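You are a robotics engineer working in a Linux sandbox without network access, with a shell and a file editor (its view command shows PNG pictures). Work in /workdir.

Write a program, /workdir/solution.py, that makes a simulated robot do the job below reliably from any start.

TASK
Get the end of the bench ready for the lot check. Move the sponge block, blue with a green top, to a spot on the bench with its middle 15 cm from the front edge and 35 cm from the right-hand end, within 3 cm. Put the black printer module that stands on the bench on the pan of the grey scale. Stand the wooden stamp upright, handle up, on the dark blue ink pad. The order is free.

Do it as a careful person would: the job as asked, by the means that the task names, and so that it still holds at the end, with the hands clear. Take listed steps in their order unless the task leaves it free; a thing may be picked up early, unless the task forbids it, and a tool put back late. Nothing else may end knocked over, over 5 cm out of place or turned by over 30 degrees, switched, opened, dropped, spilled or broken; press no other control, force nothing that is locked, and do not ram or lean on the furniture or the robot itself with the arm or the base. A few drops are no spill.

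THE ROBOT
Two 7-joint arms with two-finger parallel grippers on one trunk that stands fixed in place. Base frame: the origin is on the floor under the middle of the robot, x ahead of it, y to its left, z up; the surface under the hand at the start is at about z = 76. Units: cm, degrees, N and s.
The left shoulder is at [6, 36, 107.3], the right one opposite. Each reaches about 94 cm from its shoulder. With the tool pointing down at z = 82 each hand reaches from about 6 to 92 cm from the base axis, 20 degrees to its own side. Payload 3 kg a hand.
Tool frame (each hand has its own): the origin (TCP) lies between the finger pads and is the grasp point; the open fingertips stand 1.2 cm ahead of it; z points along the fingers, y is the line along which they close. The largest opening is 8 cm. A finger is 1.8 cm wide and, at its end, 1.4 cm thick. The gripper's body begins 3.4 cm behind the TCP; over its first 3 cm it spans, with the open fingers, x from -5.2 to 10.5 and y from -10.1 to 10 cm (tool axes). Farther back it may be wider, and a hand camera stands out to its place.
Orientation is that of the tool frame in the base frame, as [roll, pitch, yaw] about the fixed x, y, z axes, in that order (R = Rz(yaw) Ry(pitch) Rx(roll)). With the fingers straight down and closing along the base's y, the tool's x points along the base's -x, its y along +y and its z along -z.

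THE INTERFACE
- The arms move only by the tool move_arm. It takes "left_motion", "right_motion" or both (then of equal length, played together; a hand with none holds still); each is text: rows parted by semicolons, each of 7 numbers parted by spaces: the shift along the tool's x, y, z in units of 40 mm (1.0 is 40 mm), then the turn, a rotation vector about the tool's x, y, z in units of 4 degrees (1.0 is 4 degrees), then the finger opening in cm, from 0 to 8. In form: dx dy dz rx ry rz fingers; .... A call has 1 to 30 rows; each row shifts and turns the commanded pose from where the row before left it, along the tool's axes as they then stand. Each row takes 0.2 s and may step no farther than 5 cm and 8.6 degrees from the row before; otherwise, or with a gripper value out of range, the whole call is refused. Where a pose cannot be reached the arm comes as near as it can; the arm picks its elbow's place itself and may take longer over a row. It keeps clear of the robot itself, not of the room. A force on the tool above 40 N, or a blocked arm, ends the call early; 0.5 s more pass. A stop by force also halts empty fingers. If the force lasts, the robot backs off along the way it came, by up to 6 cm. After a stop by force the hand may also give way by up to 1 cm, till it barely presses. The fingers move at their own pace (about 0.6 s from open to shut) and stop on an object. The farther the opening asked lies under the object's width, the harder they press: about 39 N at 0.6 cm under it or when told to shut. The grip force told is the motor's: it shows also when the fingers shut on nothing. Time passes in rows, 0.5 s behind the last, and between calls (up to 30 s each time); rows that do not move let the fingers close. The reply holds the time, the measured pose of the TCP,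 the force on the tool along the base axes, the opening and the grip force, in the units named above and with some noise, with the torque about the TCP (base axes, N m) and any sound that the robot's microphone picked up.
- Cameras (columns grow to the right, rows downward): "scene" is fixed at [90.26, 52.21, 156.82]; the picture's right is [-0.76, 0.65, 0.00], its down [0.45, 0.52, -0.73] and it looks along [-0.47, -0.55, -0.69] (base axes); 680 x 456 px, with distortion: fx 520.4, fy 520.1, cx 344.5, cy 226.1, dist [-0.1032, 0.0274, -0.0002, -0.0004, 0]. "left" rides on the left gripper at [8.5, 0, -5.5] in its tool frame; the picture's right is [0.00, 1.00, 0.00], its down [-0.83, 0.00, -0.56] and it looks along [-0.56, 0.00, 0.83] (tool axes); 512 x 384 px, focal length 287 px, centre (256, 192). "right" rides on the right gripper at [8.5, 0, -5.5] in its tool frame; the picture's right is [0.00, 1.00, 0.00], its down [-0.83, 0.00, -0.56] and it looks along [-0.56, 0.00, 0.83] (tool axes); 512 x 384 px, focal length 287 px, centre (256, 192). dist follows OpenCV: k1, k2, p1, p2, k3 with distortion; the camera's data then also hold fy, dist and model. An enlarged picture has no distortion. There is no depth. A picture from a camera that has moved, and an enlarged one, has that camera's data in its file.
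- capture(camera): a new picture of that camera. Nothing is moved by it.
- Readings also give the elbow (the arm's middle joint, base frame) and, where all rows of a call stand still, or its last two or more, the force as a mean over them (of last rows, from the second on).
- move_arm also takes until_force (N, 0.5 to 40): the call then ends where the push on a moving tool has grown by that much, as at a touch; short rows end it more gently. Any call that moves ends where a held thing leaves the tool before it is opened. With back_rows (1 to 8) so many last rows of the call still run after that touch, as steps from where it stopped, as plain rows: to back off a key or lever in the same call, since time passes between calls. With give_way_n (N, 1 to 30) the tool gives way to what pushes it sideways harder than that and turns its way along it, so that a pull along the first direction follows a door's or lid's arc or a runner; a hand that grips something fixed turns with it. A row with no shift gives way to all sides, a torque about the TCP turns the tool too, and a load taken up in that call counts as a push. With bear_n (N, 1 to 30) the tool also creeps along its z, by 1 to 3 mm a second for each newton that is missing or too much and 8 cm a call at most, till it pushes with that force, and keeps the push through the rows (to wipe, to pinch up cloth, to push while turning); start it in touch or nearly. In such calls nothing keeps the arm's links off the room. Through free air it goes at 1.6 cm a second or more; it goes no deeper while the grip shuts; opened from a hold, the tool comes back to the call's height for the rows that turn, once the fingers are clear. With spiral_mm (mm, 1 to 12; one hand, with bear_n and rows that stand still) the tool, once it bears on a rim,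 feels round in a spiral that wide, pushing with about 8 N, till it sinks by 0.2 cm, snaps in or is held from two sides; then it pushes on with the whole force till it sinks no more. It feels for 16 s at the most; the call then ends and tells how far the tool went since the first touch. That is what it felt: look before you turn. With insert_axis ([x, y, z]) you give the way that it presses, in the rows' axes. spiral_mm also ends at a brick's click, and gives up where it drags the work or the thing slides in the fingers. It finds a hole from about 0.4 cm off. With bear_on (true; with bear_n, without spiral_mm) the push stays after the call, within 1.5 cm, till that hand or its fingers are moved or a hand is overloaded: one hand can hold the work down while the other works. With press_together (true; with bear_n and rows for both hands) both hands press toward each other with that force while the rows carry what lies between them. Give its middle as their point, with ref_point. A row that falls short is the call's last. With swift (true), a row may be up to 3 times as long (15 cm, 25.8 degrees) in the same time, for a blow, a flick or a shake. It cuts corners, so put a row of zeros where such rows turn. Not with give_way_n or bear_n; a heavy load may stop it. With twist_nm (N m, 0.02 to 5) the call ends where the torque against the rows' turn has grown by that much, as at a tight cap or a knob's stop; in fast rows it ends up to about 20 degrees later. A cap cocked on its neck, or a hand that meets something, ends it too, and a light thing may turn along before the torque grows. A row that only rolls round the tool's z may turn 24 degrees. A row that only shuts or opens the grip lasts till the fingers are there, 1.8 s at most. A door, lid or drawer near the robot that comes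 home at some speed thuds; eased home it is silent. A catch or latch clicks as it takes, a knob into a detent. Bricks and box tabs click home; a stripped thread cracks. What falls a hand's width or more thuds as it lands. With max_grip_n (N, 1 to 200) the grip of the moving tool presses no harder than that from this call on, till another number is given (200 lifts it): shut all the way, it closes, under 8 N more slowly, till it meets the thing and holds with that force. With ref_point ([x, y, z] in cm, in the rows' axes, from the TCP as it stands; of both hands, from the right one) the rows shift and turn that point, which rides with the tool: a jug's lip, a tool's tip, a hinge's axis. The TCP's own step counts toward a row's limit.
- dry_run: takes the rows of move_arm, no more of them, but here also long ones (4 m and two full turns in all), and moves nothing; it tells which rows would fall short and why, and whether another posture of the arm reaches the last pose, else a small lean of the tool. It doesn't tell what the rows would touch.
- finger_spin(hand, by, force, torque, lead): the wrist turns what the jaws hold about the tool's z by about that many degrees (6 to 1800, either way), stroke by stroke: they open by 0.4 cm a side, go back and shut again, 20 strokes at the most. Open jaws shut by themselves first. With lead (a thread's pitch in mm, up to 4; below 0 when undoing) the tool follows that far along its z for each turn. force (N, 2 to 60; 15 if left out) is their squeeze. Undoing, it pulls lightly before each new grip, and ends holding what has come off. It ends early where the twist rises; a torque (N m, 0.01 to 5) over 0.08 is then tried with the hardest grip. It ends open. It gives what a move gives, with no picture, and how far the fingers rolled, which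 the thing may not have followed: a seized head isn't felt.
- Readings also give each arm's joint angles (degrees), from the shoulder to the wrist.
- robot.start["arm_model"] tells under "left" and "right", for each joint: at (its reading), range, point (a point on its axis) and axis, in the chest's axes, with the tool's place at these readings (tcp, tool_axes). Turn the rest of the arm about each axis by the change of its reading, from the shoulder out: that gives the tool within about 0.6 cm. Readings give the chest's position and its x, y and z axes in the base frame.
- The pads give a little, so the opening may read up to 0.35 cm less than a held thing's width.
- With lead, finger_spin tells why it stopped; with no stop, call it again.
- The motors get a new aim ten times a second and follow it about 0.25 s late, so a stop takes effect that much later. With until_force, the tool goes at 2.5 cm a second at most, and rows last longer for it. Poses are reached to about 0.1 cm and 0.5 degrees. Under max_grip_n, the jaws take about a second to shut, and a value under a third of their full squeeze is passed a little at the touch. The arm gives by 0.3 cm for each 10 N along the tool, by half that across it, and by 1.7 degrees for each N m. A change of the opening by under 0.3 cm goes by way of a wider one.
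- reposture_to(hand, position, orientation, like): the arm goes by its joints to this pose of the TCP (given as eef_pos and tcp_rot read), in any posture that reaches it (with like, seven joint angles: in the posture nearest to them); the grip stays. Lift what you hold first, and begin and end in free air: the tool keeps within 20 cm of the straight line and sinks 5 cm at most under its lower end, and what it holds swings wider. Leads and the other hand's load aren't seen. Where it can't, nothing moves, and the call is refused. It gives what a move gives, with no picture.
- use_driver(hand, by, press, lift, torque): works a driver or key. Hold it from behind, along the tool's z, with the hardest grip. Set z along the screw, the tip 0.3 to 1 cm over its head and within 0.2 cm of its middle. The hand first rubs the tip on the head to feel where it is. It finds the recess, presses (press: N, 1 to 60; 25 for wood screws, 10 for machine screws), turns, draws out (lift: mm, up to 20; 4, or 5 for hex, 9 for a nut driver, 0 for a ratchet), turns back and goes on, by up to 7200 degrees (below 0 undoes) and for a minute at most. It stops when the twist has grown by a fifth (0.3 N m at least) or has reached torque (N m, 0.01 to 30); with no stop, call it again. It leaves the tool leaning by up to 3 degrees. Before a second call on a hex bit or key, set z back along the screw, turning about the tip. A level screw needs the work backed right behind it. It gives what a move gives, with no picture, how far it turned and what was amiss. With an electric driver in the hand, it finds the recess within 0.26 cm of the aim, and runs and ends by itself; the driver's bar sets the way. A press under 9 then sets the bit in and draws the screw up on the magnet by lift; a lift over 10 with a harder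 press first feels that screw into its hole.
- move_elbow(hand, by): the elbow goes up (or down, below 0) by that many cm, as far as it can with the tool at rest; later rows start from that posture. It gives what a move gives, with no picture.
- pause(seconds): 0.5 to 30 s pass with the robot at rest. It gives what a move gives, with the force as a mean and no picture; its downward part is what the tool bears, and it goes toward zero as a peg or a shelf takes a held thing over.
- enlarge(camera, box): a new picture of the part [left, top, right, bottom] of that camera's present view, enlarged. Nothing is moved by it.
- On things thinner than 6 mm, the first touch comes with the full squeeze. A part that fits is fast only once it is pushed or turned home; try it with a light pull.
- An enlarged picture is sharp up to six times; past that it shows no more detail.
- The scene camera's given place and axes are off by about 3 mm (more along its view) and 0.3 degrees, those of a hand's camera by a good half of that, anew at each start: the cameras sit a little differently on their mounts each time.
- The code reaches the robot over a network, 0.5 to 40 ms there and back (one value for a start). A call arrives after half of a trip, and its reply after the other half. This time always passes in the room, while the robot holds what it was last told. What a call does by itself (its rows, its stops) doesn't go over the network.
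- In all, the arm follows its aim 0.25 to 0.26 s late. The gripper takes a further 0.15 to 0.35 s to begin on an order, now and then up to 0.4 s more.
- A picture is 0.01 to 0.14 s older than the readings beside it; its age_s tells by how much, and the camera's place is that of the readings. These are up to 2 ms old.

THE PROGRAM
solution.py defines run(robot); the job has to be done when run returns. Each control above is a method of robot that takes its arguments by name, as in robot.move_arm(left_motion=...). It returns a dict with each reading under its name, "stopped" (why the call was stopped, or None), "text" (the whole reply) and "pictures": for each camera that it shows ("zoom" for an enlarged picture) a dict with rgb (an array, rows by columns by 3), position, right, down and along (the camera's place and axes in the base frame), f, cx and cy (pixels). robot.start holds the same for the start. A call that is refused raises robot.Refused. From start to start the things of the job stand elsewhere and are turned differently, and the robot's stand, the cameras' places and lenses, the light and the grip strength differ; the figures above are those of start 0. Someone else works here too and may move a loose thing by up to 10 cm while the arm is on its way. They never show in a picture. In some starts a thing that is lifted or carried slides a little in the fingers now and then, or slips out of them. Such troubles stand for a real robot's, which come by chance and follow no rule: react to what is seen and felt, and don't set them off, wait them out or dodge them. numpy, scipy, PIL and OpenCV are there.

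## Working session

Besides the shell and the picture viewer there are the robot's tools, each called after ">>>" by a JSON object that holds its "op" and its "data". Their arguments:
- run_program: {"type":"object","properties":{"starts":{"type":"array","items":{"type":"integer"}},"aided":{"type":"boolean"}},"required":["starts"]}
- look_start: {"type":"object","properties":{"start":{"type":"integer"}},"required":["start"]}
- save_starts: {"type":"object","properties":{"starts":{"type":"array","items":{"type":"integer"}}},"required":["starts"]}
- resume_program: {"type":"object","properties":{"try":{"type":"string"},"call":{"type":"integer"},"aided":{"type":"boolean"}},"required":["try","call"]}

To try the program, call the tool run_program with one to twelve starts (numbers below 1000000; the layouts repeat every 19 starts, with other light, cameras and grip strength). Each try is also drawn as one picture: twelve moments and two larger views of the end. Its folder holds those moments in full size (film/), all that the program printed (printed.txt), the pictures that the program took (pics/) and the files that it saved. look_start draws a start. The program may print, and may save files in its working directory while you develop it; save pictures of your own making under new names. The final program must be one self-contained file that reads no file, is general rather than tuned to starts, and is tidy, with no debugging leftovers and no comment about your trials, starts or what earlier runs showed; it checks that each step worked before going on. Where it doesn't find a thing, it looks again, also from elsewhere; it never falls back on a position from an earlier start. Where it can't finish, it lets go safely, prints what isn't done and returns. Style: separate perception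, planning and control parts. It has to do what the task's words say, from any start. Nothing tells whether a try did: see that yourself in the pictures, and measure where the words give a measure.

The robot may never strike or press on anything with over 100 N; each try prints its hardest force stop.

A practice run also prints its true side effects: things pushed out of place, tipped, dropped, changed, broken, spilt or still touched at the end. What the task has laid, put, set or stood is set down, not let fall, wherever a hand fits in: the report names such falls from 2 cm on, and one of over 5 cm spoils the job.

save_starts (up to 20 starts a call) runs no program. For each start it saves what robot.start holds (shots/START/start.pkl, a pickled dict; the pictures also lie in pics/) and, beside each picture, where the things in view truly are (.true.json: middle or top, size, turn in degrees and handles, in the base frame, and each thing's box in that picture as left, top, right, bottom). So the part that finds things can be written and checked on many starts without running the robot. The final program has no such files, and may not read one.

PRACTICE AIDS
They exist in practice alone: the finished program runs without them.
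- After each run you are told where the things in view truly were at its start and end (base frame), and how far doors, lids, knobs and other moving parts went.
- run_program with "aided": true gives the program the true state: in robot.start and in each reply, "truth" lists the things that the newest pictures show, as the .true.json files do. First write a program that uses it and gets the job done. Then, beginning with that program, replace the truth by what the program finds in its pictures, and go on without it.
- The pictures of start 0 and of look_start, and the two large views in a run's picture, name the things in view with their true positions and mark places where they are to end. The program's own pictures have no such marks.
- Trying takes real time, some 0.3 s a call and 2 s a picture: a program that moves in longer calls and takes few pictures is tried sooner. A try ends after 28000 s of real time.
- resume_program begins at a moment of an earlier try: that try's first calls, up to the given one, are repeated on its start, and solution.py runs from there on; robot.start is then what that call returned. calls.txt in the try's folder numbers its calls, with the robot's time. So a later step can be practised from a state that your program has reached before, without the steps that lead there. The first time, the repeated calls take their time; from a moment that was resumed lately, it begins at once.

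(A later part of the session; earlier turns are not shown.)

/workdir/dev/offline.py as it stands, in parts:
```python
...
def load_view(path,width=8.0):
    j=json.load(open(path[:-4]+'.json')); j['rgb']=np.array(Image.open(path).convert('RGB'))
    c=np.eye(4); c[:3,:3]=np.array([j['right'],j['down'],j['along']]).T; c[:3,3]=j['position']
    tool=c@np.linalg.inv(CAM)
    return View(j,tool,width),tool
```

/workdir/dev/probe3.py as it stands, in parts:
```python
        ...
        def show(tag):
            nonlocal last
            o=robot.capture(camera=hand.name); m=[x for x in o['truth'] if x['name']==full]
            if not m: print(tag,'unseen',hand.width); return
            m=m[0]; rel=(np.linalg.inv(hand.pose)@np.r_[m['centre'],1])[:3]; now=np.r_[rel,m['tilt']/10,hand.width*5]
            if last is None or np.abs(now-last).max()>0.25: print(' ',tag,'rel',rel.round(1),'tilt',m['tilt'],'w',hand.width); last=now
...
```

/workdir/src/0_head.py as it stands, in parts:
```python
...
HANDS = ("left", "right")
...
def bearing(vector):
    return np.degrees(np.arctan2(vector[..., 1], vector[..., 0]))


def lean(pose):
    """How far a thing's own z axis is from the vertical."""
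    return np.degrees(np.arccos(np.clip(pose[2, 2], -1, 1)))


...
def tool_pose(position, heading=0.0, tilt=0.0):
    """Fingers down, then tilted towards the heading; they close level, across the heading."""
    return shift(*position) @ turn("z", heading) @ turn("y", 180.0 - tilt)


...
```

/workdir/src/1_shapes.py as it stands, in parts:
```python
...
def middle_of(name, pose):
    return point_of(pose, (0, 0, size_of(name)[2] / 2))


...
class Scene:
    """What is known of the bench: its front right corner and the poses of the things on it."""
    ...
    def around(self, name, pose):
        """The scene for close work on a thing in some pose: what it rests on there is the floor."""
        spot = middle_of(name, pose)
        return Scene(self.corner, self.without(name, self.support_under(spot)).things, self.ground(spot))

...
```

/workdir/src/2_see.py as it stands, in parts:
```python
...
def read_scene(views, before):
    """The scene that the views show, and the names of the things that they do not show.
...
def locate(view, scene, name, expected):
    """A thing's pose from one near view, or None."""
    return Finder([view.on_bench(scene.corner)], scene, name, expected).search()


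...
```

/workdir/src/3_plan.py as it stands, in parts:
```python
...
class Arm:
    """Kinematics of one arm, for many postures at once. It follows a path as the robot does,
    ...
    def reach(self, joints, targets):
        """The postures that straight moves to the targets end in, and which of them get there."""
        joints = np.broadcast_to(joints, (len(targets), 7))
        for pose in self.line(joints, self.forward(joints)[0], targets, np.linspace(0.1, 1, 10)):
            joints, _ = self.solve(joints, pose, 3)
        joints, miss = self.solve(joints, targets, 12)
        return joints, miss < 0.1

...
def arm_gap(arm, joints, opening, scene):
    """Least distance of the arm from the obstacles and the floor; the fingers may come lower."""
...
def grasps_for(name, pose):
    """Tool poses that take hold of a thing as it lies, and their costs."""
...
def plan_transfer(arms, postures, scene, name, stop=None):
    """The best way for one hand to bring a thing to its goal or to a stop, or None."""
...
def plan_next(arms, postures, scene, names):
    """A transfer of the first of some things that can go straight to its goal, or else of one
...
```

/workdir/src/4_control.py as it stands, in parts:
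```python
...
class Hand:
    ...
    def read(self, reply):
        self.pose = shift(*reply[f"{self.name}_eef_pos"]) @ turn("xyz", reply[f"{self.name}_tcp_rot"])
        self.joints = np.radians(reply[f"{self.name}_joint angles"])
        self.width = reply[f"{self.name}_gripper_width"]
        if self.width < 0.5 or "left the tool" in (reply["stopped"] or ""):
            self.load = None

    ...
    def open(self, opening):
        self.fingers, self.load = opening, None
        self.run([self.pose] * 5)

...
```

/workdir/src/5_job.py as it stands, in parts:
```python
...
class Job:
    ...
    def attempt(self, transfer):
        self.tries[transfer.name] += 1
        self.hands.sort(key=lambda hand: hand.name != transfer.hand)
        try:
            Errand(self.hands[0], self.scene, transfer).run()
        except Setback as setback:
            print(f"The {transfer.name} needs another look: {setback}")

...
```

View /workdir/runs/029_start123/film.png

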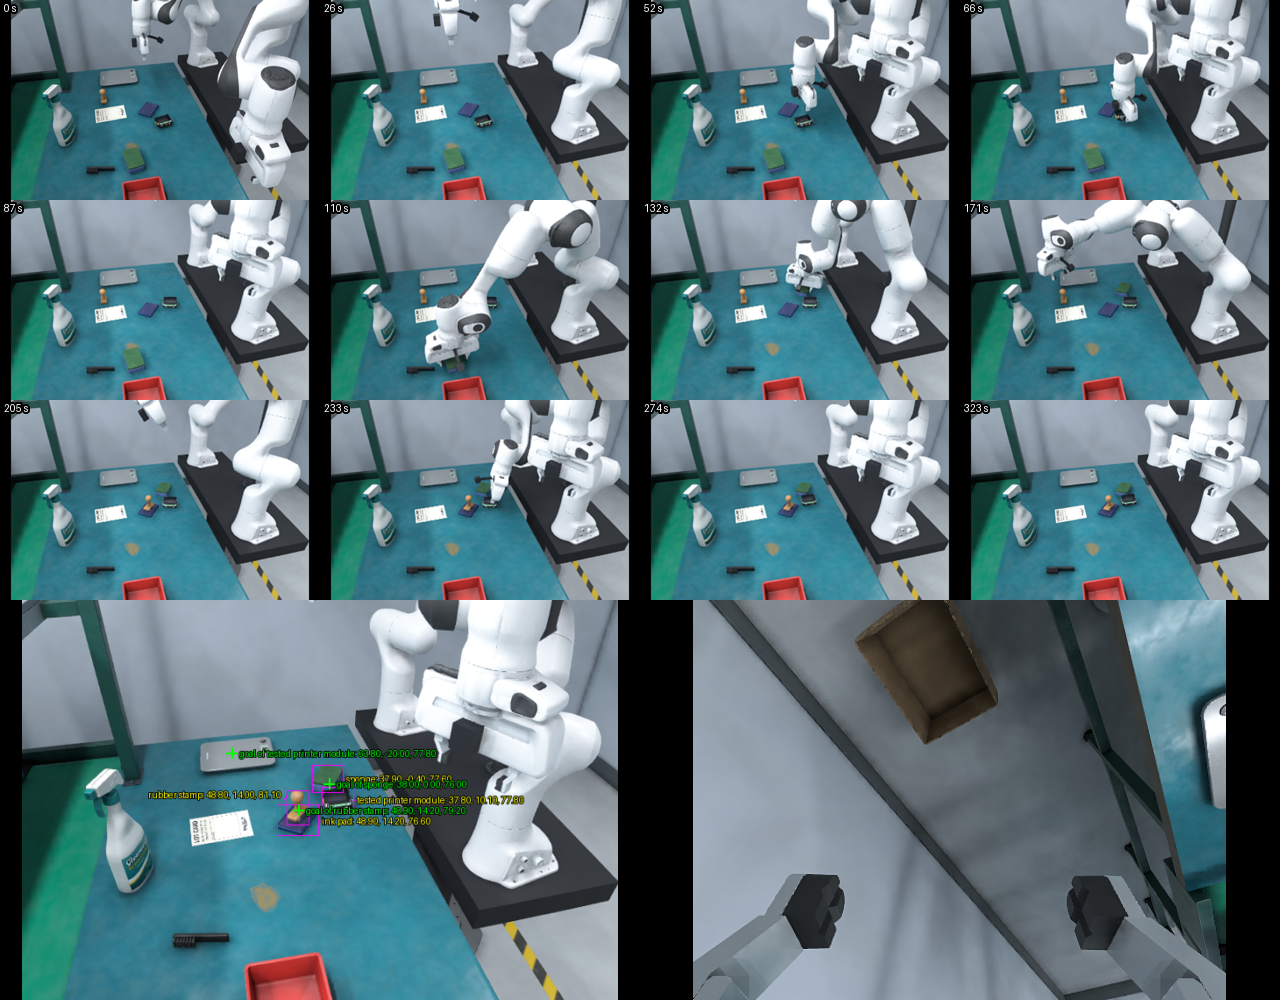

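View /workdir/runs/029_start125/film.png

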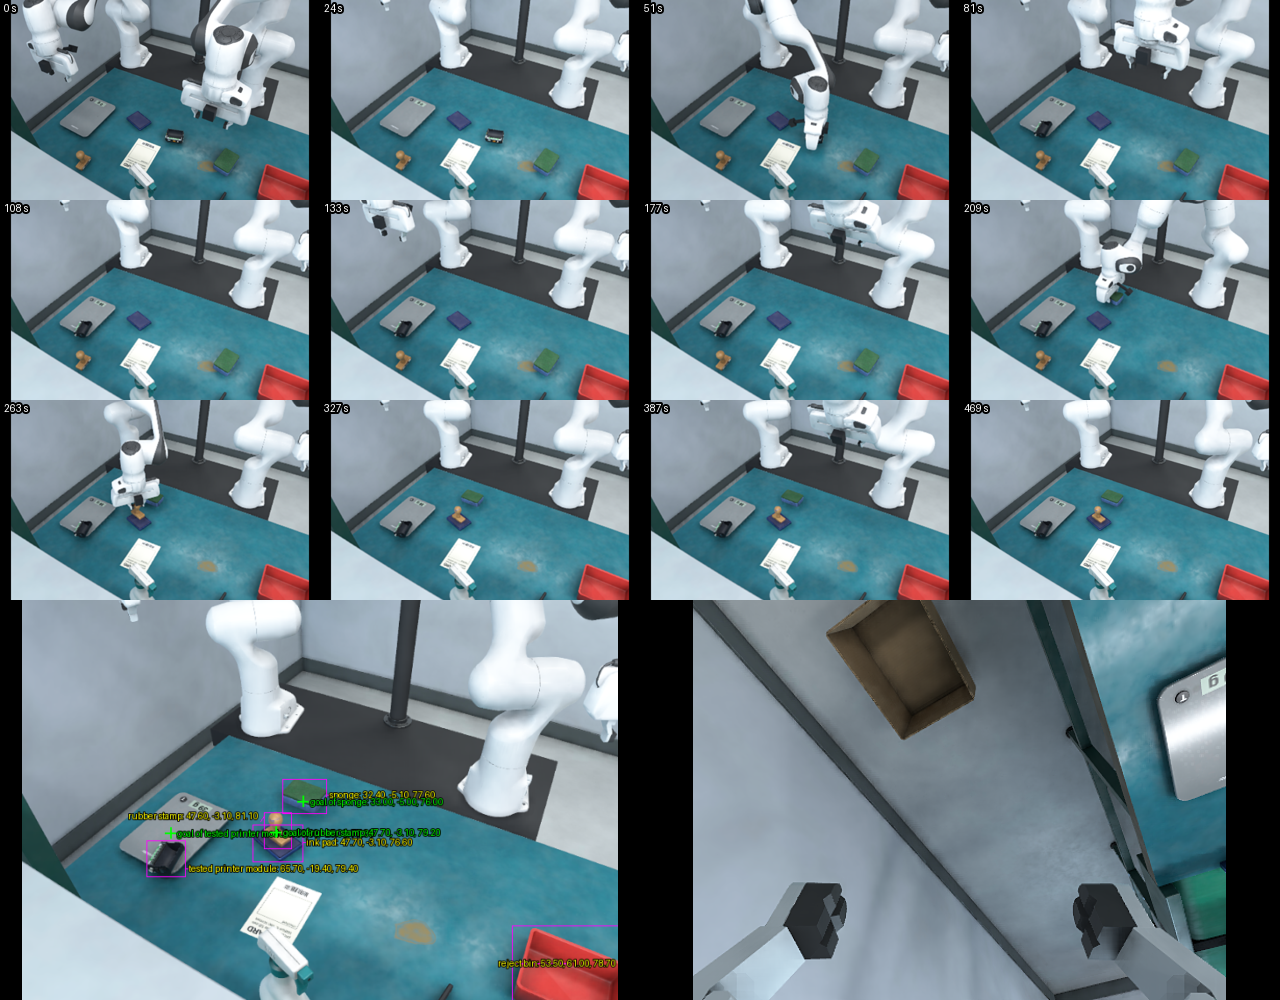

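```bash
cd /workdir; cat dev/offline.py dev/show.py dev/tile.py; ls runs/029_start123/pics | grep png | tr '\n' ' '; echo; ls runs/029_start125/pics | grep png | tr '\n' ' '; head -c 1500 runs/029_start125/calls.txt
```

```text
import sys, json, numpy as np
from PIL import Image
sys.path.insert(0,'/workdir')
exec(''.join(open(f).read() for f in sorted(__import__('glob').glob('/workdir/src/[0-9]_*.py'))))
CAM=np.eye(4); CAM[:3,:3]=np.array([[0,1,0],[-0.829,0,-0.559],[-0.559,0,0.829]]).T; CAM[:3,3]=(8.5,0,-5.5)
def load_view(path,width=8.0):
    j=json.load(open(path[:-4]+'.json')); j['rgb']=np.array(Image.open(path).convert('RGB'))
    c=np.eye(4); c[:3,:3]=np.array([j['right'],j['down'],j['along']]).T; c[:3,3]=j['position']
    tool=c@np.linalg.inv(CAM)
    return View(j,tool,width),tool
import cv2,numpy as np
def draw(view,rgb,things,scale=1):
    im=np.ascontiguousarray(rgb[:,:,::-1]); im=(im*(0.6+0.4*view.clear[...,None])).astype('u1')
    if scale!=1: im=cv2.resize(im,None,fx=scale,fy=scale)
    for n,p in things.items():
        for part in (LOOKS[n].body,*LOOKS[n].marks):
            for piece in part.pieces:
                uv=(view.project(transform(p,piece))+.5)*scale-.5
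                cv2.polylines(im,[cv2.convexHull((uv*16).astype('i4'))],True,(0,0,255) if part is LOOKS[n].body else (255,0,255),1,cv2.LINE_AA,4)
    return im
def mont(ims,cols,out='/workdir/dev/t.png'):
    ims=list(ims)
    while len(ims)%cols: ims.append(ims[0]*0)
    cv2.imwrite(out,np.vstack([np.hstack(ims[i:i+cols]) for i in range(0,len(ims),cols)]))
def mk(v): return View(picture(v),v['tool'],v['width'])
def truth_of(vs):
    T={}
    for v in vs:
        for t in v['truth']:
            if t['name'] in NAMES: T[NAMES[t['name']]]=t
            if t['name']=='packing end': T['corner']=t
    return T
def err(n,p,t):
    c=point_of(p,(0,0,size_of(n)[2]/2))
    if n=='sponge':
        k=np.array(t['corners']); e=[k[1]-k[0],k[2]-k[1]]; yaw=bearing(max(e,key=lambda v:np.linalg.norm(v[:2])))
    else: yaw=t['yaw']+(90 if n=='scale' else 0)
    d=c-t['centre']
    return np.r_[d,wrap(bearing(p[:3,0])-yaw,360 if n in('module','scale') else 180),lean(p)-(t.get('tilt') or 0)]
def crop(v,n,p,half=7,S=256,view=None,line=True):
    view=view or mk(v); rgb=picture(v)['rgb']; c=point_of(p,(0,0,size_of(n)[2]/2)); uv=view.project(c); r=half*view.focal/np.linalg.norm(c-view.origin)
    k=S/(2*r); M=np.array([[k,0,S/2-k*uv[0]],[0,k,S/2-k*uv[1]]])
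    a=cv2.warpAffine(np.ascontiguousarray(rgb[:,:,::-1]),M,(S,S))
    for part in (LOOKS[n].body,*LOOKS[n].marks) if line else ():
        for piece in part.pieces:
            q=view.project(transform(p,piece))@M[:,:2].T+M[:,2]; cv2.polylines(a,[cv2.convexHull((q*16).astype('i4'))],True,(0,0,255),1,cv2.LINE_AA,4)
    e=view.evidence(LOOKS[n].body); b=cv2.warpAffine(cv2.cvtColor((127+127*e).astype('u1'),cv2.COLOR_GRAY2BGR),M,(S,S))
    if LOOKS[n].marks:
        m=cv2.warpAffine(np.maximum(view.evidence(LOOKS[n].marks[0]),0),M,(S,S)); b[...,0]=b[...,0]*(1-m); b[...,2]=b[...,2]*(1-m); b[...,1]=np.maximum(b[...,1],255*m)
    return [a,b]
def true_pose(t):
    R=turn('z',t['yaw'])@turn('x',-t['tilt']); return shift(*t['centre'])@R@shift(z=-1.6)
import sys,cv2,numpy as np
out=sys.argv[1]; cols=int(sys.argv[2]); W=int(sys.argv[3]); fs=sys.argv[4:]
H=W*3//4; ims=[]
for f in fs:
    im=cv2.imread(f); s=min(W/im.shape[1],H/im.shape[0]); im=cv2.resize(im,None,fx=s,fy=s,interpolation=cv2.INTER_AREA if s<1 else cv2.INTER_LINEAR)
    c=np.zeros((H,W,3),'u1'); c[:im.shape[0],:im.shape[1]]=im[:H,:W]
    p=f.split('/'); cv2.putText(c,(p[-3][-9:]+' ' if len(p)>2 else '')+p[-1][:-4],(3,14),0,0.45,(0,255,255),1); ims.append(c)
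while len(ims)%cols: ims.append(np.zeros((H,W,3),'u1'))
cv2.imwrite(out,np.vstack([np.hstack(ims[i:i+cols]) for i in range(0,len(ims),cols)]))
000_left.png 000_right.png 000_scene.png 008_left.png 010_left.png 014_right.png 017_right.png 022_right.png 024_right.png 034_right.png 037_right.png 039_right.png 043_left.png 046_left.png 050_left.png 052_left.png 066_left.png 069_left.png 071_left.png 075_right.png 077_right.png 081_left.png 083_left.png 089_left.png 095_left.png 097_left.png 100_left.png 103_right.png 105_right.png 110_right.png 113_right.png 121_right.png 123_right.png 126_right.png 129_left.png 131_left.png 135_right.png 137_right.png 141_left.png 143_left.png 146_right.png 149_right.png 152_left.png 154_left.png 
000_left.png 000_right.png 000_scene.png 008_left.png 010_left.png 014_right.png 017_right.png 022_right.png 024_right.png 034_right.png 036_right.png 039_right.png 043_left.png 045_left.png 050_right.png 052_right.png 055_right.png 057_right.png 061_left.png 064_left.png 068_right.png 070_right.png 073_right.png 075_right.png 079_left.png 081_left.png 085_right.png 087_right.png 089_right.png 092_right.png 095_left.png 098_left.png 102_left.png 104_left.png 115_left.png 118_left.png 120_left.png 123_right.png 126_right.png 130_right.png 132_right.png 138_right.png 143_right.png 146_right.png 148_right.png 151_left.png 153_left.png 158_left.png 161_left.png 163_left.png 166_right.png 168_right.png 173_left.png 175_left.png 178_left.png 181_right.png 183_right.png 187_right.png 189_right.png 191_right.png 193_right.png 196_left.png 199_left.png 202_right.png 204_right.png 206_right.png 209_right.png 212_left.png 214_left.png 217_right.png 220_right.png 223_left.png 225_left.png 228_right.png 231_right.png 234_left.png 236_left.png 1 5.8 s move_arm
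2 11.1 s move_arm
3 15.4 s move_arm
4 17.5 s move_arm
5 17.5 s capture
6 19.8 s move_arm
7 19.8 s capture
8 23.8 s move_arm
9 28.1 s move_arm
10 28.1 s capture
11 30.4 s move_arm
12 30.4 s capture
13 34.3 s move_arm
14 43.8 s move_arm
15 44.5 s move_arm
16 44.5 s capture
17 47.1 s move_arm
18 47.1 s capture
19 51.1 s move_arm
20 53.4 s move_arm
21 55.5 s move_arm
22 60.9 s move_arm
23 63.5 s move_arm
24 66.3 s move_arm
25 66.3 s capture
26 70.0 s move_arm
27 70.0 s capture
28 72.3 s move_arm
29 72.3 s capture
30 76.2 s move_arm
31 80.5 s move_arm
32 80.6 s capture
33 82.9 s move_arm
34 82.9 s capture
35 86.8 s move_arm
36 94.6 s move_arm
37 94.6 s capture
38 97.1 s move_arm
39 97.1 s capture
40 101.4 s move_arm
41 101.4 s capture
42 103.7 s move_arm
43 103.7 s capture
44 107.6 s move_arm
45 112.0 s move_arm
46 112.0 s capture
47 114.3 s move_arm
48 114.3 s capture
49 118.2 s move_arm
50 126.0 s move_arm
51 126.0 s capture
52 128.5 s move_arm
53 128.5 s capture
54 132.6 s move_arm
55 132.6 s capture
56 135.0 s move_arm
57 135.0 s capture
58 138.9 s move_arm
59 143.2 s move_arm
60 143.2 s capture
61 145.5 s move_arm
62 145.5 s capture
63 149.5 s move_arm
64 157.1 s move_arm
65 157.1 s capture
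66 159.7 s move_arm
67 159.7 s capture
68 163.8 s move_arm
69 163.8 s capture
70 166.1 s move_arm
71 166.1 s capture
72 170.1 s move_arm
73 174.4 s move_arm
74 174.4 s capture
75 176.7 s move_arm
76 176.7 s capture
77 180.6 s move_arm
78 187.2 s move_arm
79 187.2 s capture
```

```bash
cd /workdir; P=runs/029_start125/pics; Q=runs/029_start123/pics; python dev/tile.py dev/t.png 3 512 $P/022_right.png $P/024_right.png $P/034_right.png $P/036_right.png $P/039_right.png $P/050_right.png $Q/034_right.png $Q/103_right.png $Q/110_right.png
```

```text
(no output)
```

View /workdir/dev/t.png

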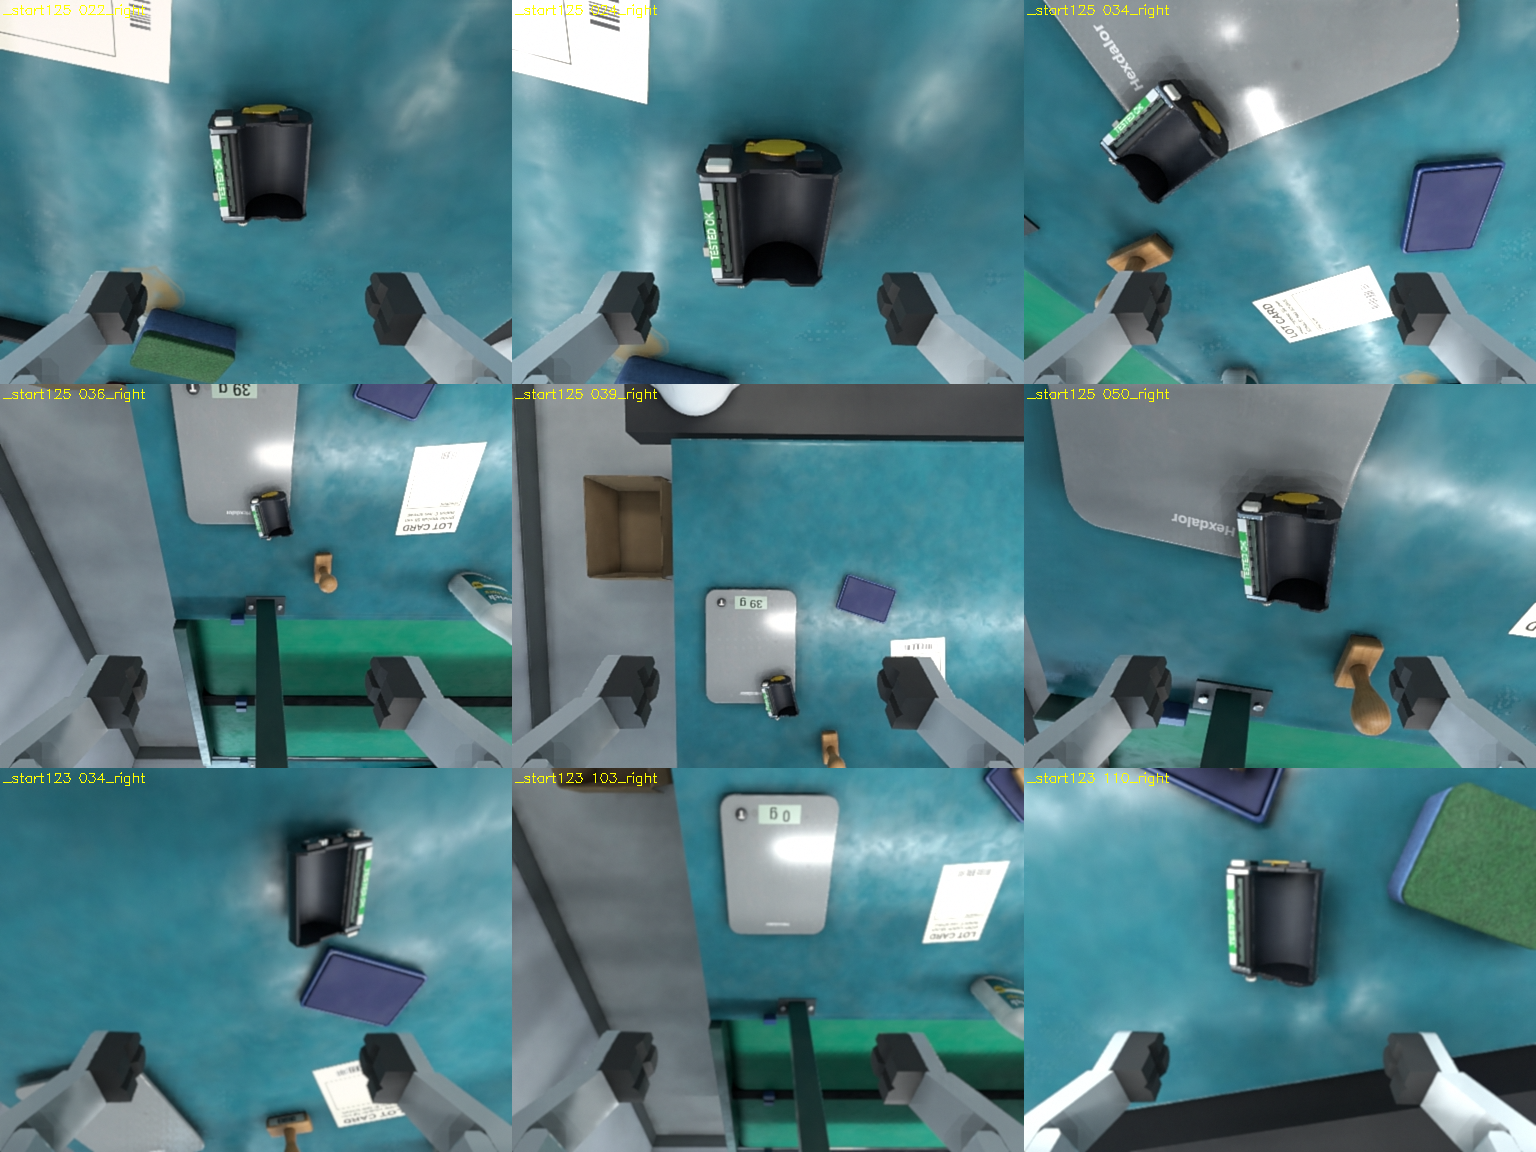

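```bash
cd /workdir; cat > dev/rep.py <<'E'
import sys,glob,pickle; sys.path.insert(0,'/workdir/dev')
from offline import *
exec(open('/workdir/dev/show.py').read())
def pics(run): return {int(f.split('/')[-1][:3]):f for f in sorted(glob.glob(f'/workdir/runs/{run}/pics/*.png')) if not f.split('/')[-1].startswith('000')}
def desc(n,p): return None if p is None else (middle_of(n,p).round(1).tolist(),round(bearing(p[:3,0])),round(lean(p)))
def arms_of(s):
    st=pickle.load(open(f'/workdir/shots/{s%19}/start.pkl','rb')); arms={h:Arm(st,h) for h in HANDS}
    post={h:a.reach(np.radians(st[f'{h}_joint angles']),tool_pose((30,a.side*56,115),a.side*30)[None])[0][0] for h,a in arms.items()}
    return arms,post
E
cat > dev/r125.py <<'E'
from rep import *
P=pics('029_start125'); V=lambda i:load_view(P[i])[0]
sc,_=read_scene([V(i) for i in (8,10,14,17)],Scene()); print({n:desc(n,p) for n,p in sc.things.items()})
old=sc.things.pop('module'); p=locate(V(34),sc,'module',old); print('sight',desc('module',p)); sc.things['module']=p
for surv,near in (((36,39,43,45),50),((52,55,57,61,64)[1:],68)):
    s2,_=read_scene([V(i) for i in surv],Scene(sc.corner)); print('fresh',desc('module',s2.things.get('module')),desc('scale',s2.things['scale']))
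    sc,_=read_scene([V(i) for i in surv],sc); print('surv',desc('module',sc.things.get('module')))
    for k in (near,near+2):
        old=sc.things.pop('module'); p=locate(V(k),sc,'module',old); print(k,'sight',desc('module',p)); sc.things['module']=p
E
cd dev; OMP_NUM_THREADS=1 python r125.py
```

```text
{'bin': ([54.0, 61.9, 78.8], 90, 0), 'scale': ([56.8, -25.0, 76.9], 0, 0), 'pad': ([47.6, -3.2, 76.6], 71, 0), 'sponge': ([50.8, 38.4, 77.6], -9, 0), 'stamp': ([77.3, -9.4, 79.9], 7, 0), 'module': ([48.7, 15.5, 77.6], -74, 0), 'brush': ([68.5, 42.2, 77.0], -10, 0), 'bottle': ([82.1, 21.2, 91.0], -118, 0)}
sight ([65.2, -19.9, 79.4], -165, 0)
fresh ([65.4, -19.7, 79.4], -168, 0) ([56.8, -25.1, 76.9], 0, 0)
surv ([65.2, -19.9, 79.4], -165, 0)
50 sight ([65.2, -19.8, 79.4], -166, 0)
52 sight ([67.8, -18.1, 77.6], 14, 0)
fresh ([65.3, -19.7, 79.4], -169, 0) ([56.8, -25.1, 76.9], -1, 0)
surv ([65.3, -19.7, 79.4], -169, 0)
68 sight ([65.2, -19.8, 79.4], -166, 0)
70 sight ([67.9, -18.0, 77.6], 14, 0)
```

```bash
cd /workdir; cat > dev/r123.py <<'E'
from rep import *
P=pics('029_start123'); V=lambda i:load_view(P[i])[0]
arms,post=arms_of(123)
sc,_=read_scene([V(i) for i in (8,10,14,17)],Scene()); print({n:desc(n,p) for n,p in sc.things.items()})
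old=sc.things.pop('module'); p=locate(V(34),sc,'module',old); print('sight',desc('module',p)); sc.things['module']=p
for surv in ((37,39,43,46),(69,71,75,77),(97,100,103,105),(123,126,129,131),(135,137,141,143)):
    s2,_=read_scene([V(i) for i in surv],Scene(sc.corner)); print('fresh',desc('module',s2.things.get('module')))
    sc,_=read_scene([V(i) for i in surv],sc); print('surv',{n:desc(n,p) for n,p in sc.things.items() if n in ('module','sponge','stamp','pad')})
    t=plan_transfer(arms,post,sc,'module'); print('direct',t and (t.hand,180-lean(t.grasp)))
    t=plan_next(arms,post,sc,['module']); print('any',t and (t.hand,180-lean(t.grasp),t.stop is not None))
    if surv[0]==97:
      for k in (110,113,121):
        old=sc.things.pop('module'); p=locate(V(k),sc,'module',old); print(k,'sight',desc('module',p)); sc.things['module']=p
pickle.dump((sc.corner,sc.things),open('/tmp/s123.pkl','wb'))
pose=sc.things['module']; grasps,_=grasps_for('module',pose)
for h,arm in arms.items():
    j,r=arm.reach(post[h],grasps); g=arm_gap(arm,j,8.0,sc.around('module',pose)); print(h,r.astype(int).reshape(-1,8),g.round(1).reshape(-1,8),sep='\n')
E
cd dev; OMP_NUM_THREADS=1 python r123.py
```

```text
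{'bin': ([58.8, 67.2, 78.8], -92, 0), 'scale': ([61.7, -20.1, 76.9], 0, 0), 'pad': ([48.8, 14.1, 76.6], -126, 0), 'sponge': ([59.8, 44.9, 77.6], 100, 0), 'stamp': ([70.8, 1.7, 79.9], 90, 0), 'module': ([43.6, 25.4, 77.6], 10, 0), 'brush': ([73.0, 47.3, 77.0], -10, 0), 'bottle': ([86.5, 26.4, 91.0], -110, 0)}
sight ([37.2, 12.3, 77.8], -12, 25)
fresh ([37.4, 12.1, 77.8], -11, 25)
surv {'pad': ([48.8, 14.1, 76.6], 54, 0), 'sponge': ([59.8, 44.9, 77.6], 100, 0), 'stamp': ([70.8, 1.7, 79.9], 90, 0), 'module': ([37.2, 12.3, 77.8], -12, 25)}
direct None
any ('left', np.float64(0.0), True)
fresh ([37.4, 12.1, 77.8], -13, 25)
surv {'pad': ([48.7, 14.1, 76.6], 54, 0), 'sponge': ([37.8, -0.6, 77.6], 61, 0), 'stamp': ([70.8, 1.7, 79.9], 90, 0), 'module': ([37.2, 12.3, 77.8], -12, 25)}
direct None
any ('right', np.float64(15.0), True)
fresh ([37.4, 12.1, 77.8], -11, 25)
surv {'pad': ([48.8, 14.1, 76.6], 54, 0), 'sponge': ([37.8, -0.6, 77.6], 61, 0), 'stamp': ([48.7, 13.9, 81.1], -132, 0), 'module': ([37.2, 12.3, 77.8], -12, 25)}
direct None
any ('right', np.float64(15.0), True)
110 sight ([37.8, 12.5, 77.8], -12, 25)
113 sight ([37.9, 12.5, 77.8], -12, 25)
121 sight ([38.3, 10.1, 77.8], 2, 25)
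fresh ([37.7, 9.8, 77.8], 1, 25)
surv {'pad': ([48.9, 14.2, 76.6], 54, 0), 'sponge': ([37.8, -0.6, 77.6], 61, 0), 'stamp': ([48.7, 13.9, 81.1], -132, 0), 'module': ([38.3, 10.1, 77.8], 2, 25)}
direct None
any None
fresh ([37.6, 9.8, 77.8], 1, 25)
surv {'pad': ([48.8, 14.1, 76.6], 54, 0), 'sponge': ([37.8, -0.6, 77.6], 61, 0), 'stamp': ([48.7, 13.9, 81.1], -132, 0), 'module': ([38.3, 10.1, 77.8], 2, 25)}
direct None
any None
left
[[1 1 1 1 1 1 1 0]
 [0 0 0 0 0 0 0 0]
 [1 1 1 1 1 1 1 1]
 [1 1 1 1 1 1 1 1]]
[[-1.3 -0.9  0.3  0.2 -0.7 -1.1 -0.5  1.1]
 [ 5.  -0.  -0.5 -0.  -0.6 -0.5 -1.4 -2.1]
 [-2.6 -0.9  0.  -0.1  0.  -0.1  0.  -2.1]
 [-0.2  0.1  0.  -0.1  0.  -0.1 -0.6 -2.1]]
right
[[0 0 1 1 0 0 0 0]
 [1 1 1 1 1 1 0 0]
 [1 1 1 1 1 1 1 1]
 [1 1 1 1 1 1 0 0]]
[[-3.3 -0.5  0.3  0.2 -0.3 -1.2  0.5 -2.1]
 [-1.  -0.6 -0.5 -1.1 -0.7  0.2 -0.3 -3.1]
 [-2.6 -0.9  0.  -0.1  0.  -0.1  0.  -2.1]
 [-0.2  0.1  0.  -0.1  0.  -0.1 -0.8 -2.1]]
```

```bash
cd /workdir; grep -H -E "needs another look" runs/*/printed.txt | sed -E 's/stopped in row ([0-9]+) \((left|right) hand\): the held thing left.*/SLIP r\1 \2/; s#runs/##; s#/printed.txt:The##; s/needs another look://' | sort | uniq -c; cat dev/events.py | head -30; sed -n 18,26p runs/029_start123/calls.txt;  sed -n 88,100p runs/029_start123/calls.txt
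```

```text
      1 009_start31 module  SLIP r14 right
      1 010_start0 module  SABOTAGE
      1 010_start0 stamp  SABOTAGE
      1 010_start0 stamp  it did not touch down at the expected height
      1 010_start1 module  SABOTAGE
      1 010_start1 stamp  SABOTAGE
      1 010_start2 module  SABOTAGE
      1 010_start2 stamp  SABOTAGE
      1 010_start2 stamp  it slipped out of the fingers
      1 010_start3 module  SABOTAGE
      1 010_start3 stamp  SABOTAGE
      1 010_start3 stamp  there is no clear way to set it down
      1 011_start2 module  it does not lie as it was seen
      1 011_start3 module  SLIP r15 right
      2 011_start3 module  it does not lie as it was seen
      1 012_start0 stamp  SABOTAGE drop on the edge
      1 012_start1 stamp  SABOTAGE drop on the edge
      1 012_start13 stamp  SABOTAGE drop on the edge
      1 012_start16 stamp  SABOTAGE drop on the edge
      1 012_start2 stamp  SABOTAGE drop on the edge
      1 012_start3 stamp  SABOTAGE drop on the edge
      1 013_start0 stamp  SABOTAGE drop on the edge
      1 013_start0 stamp  there is no clear way to set it down
      1 013_start13 stamp  SABOTAGE drop on the edge
      1 013_start16 stamp  SABOTAGE drop on the edge
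      1 013_start3 stamp  SABOTAGE drop on the edge
      1 014_start101 module  SLIP r24 right
      1 014_start101 module  it slipped out of the fingers
      1 023_start101 module  it does not lie as it was seen
      1 023_start101 stamp  SLIP r12 right
      1 025_start111 module  SLIP r10 right
      6 025_start112 module  it does not lie as it was seen
      1 026_start13 module  SLIP r30 left
      1 026_start13 module  it does not lie as it was seen
      1 026_start13 stamp  SLIP r14 right
      1 026_start16 stamp  SABOTAGE drop on the edge
      1 026_start2 module  it slipped out of the fingers
      1 026_start2 stamp  SABOTAGE drop on the edge
      1 027_start5 module  there is no clear path for the right hand
      1 028_start5 module  SLIP r12 right
      1 029_start118 module  SLIP r8 right
      1 029_start123 module  SLIP r10 right
      1 029_start123 module  SLIP r16 right
      1 029_start125 module  SLIP r24 right
      7 029_start125 module  it does not lie as it was seen
import pickle,sys,numpy as np
for d in sys.argv[1:]:
    print('==',d); last={}
    for v in pickle.load(open(d+'/views.pkl','rb')):
        for t in v['truth']:
            n=t['name']
            if 'centre' not in t or 'button' in n or 'trigger' in n: continue
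            c=np.array(t['centre']); held=v['width']<5.85 and v['width']>1 and np.linalg.norm(c-v['tool'][:3,3])<4
            if held: print('   ',v['n'],n,'held',(np.linalg.inv(v['tool'])@np.r_[c,1])[:3].round(1),t.get('tilt'),v['width']); last.pop(n,None); continue
            if n in last and np.linalg.norm(c-last[n])>0.5: print('   ',v['n'],v['where'],v['line'],n,'MOVED',last[n],'->',c,t.get('tilt'),t.get('yaw'))
            last[n]=c
18 56.1 s capture
19 60.1 s move_arm
20 63.3 s move_arm
21 65.6 s move_arm
22 69.4 s move_arm
23 72.5 s move_arm
24 75.3 s move_arm
25 75.3 s capture
26 80.1 s move_arm
88 232.5 s capture
89 236.3 s move_arm
90 239.4 s move_arm
91 241.8 s move_arm
92 245.1 s move_arm
93 247.6 s move_arm
94 250.3 s move_arm
95 250.4 s capture
96 257.1 s move_arm
97 257.2 s capture
98 259.5 s move_arm
99 259.5 s capture
100 263.5 s move_arm
```

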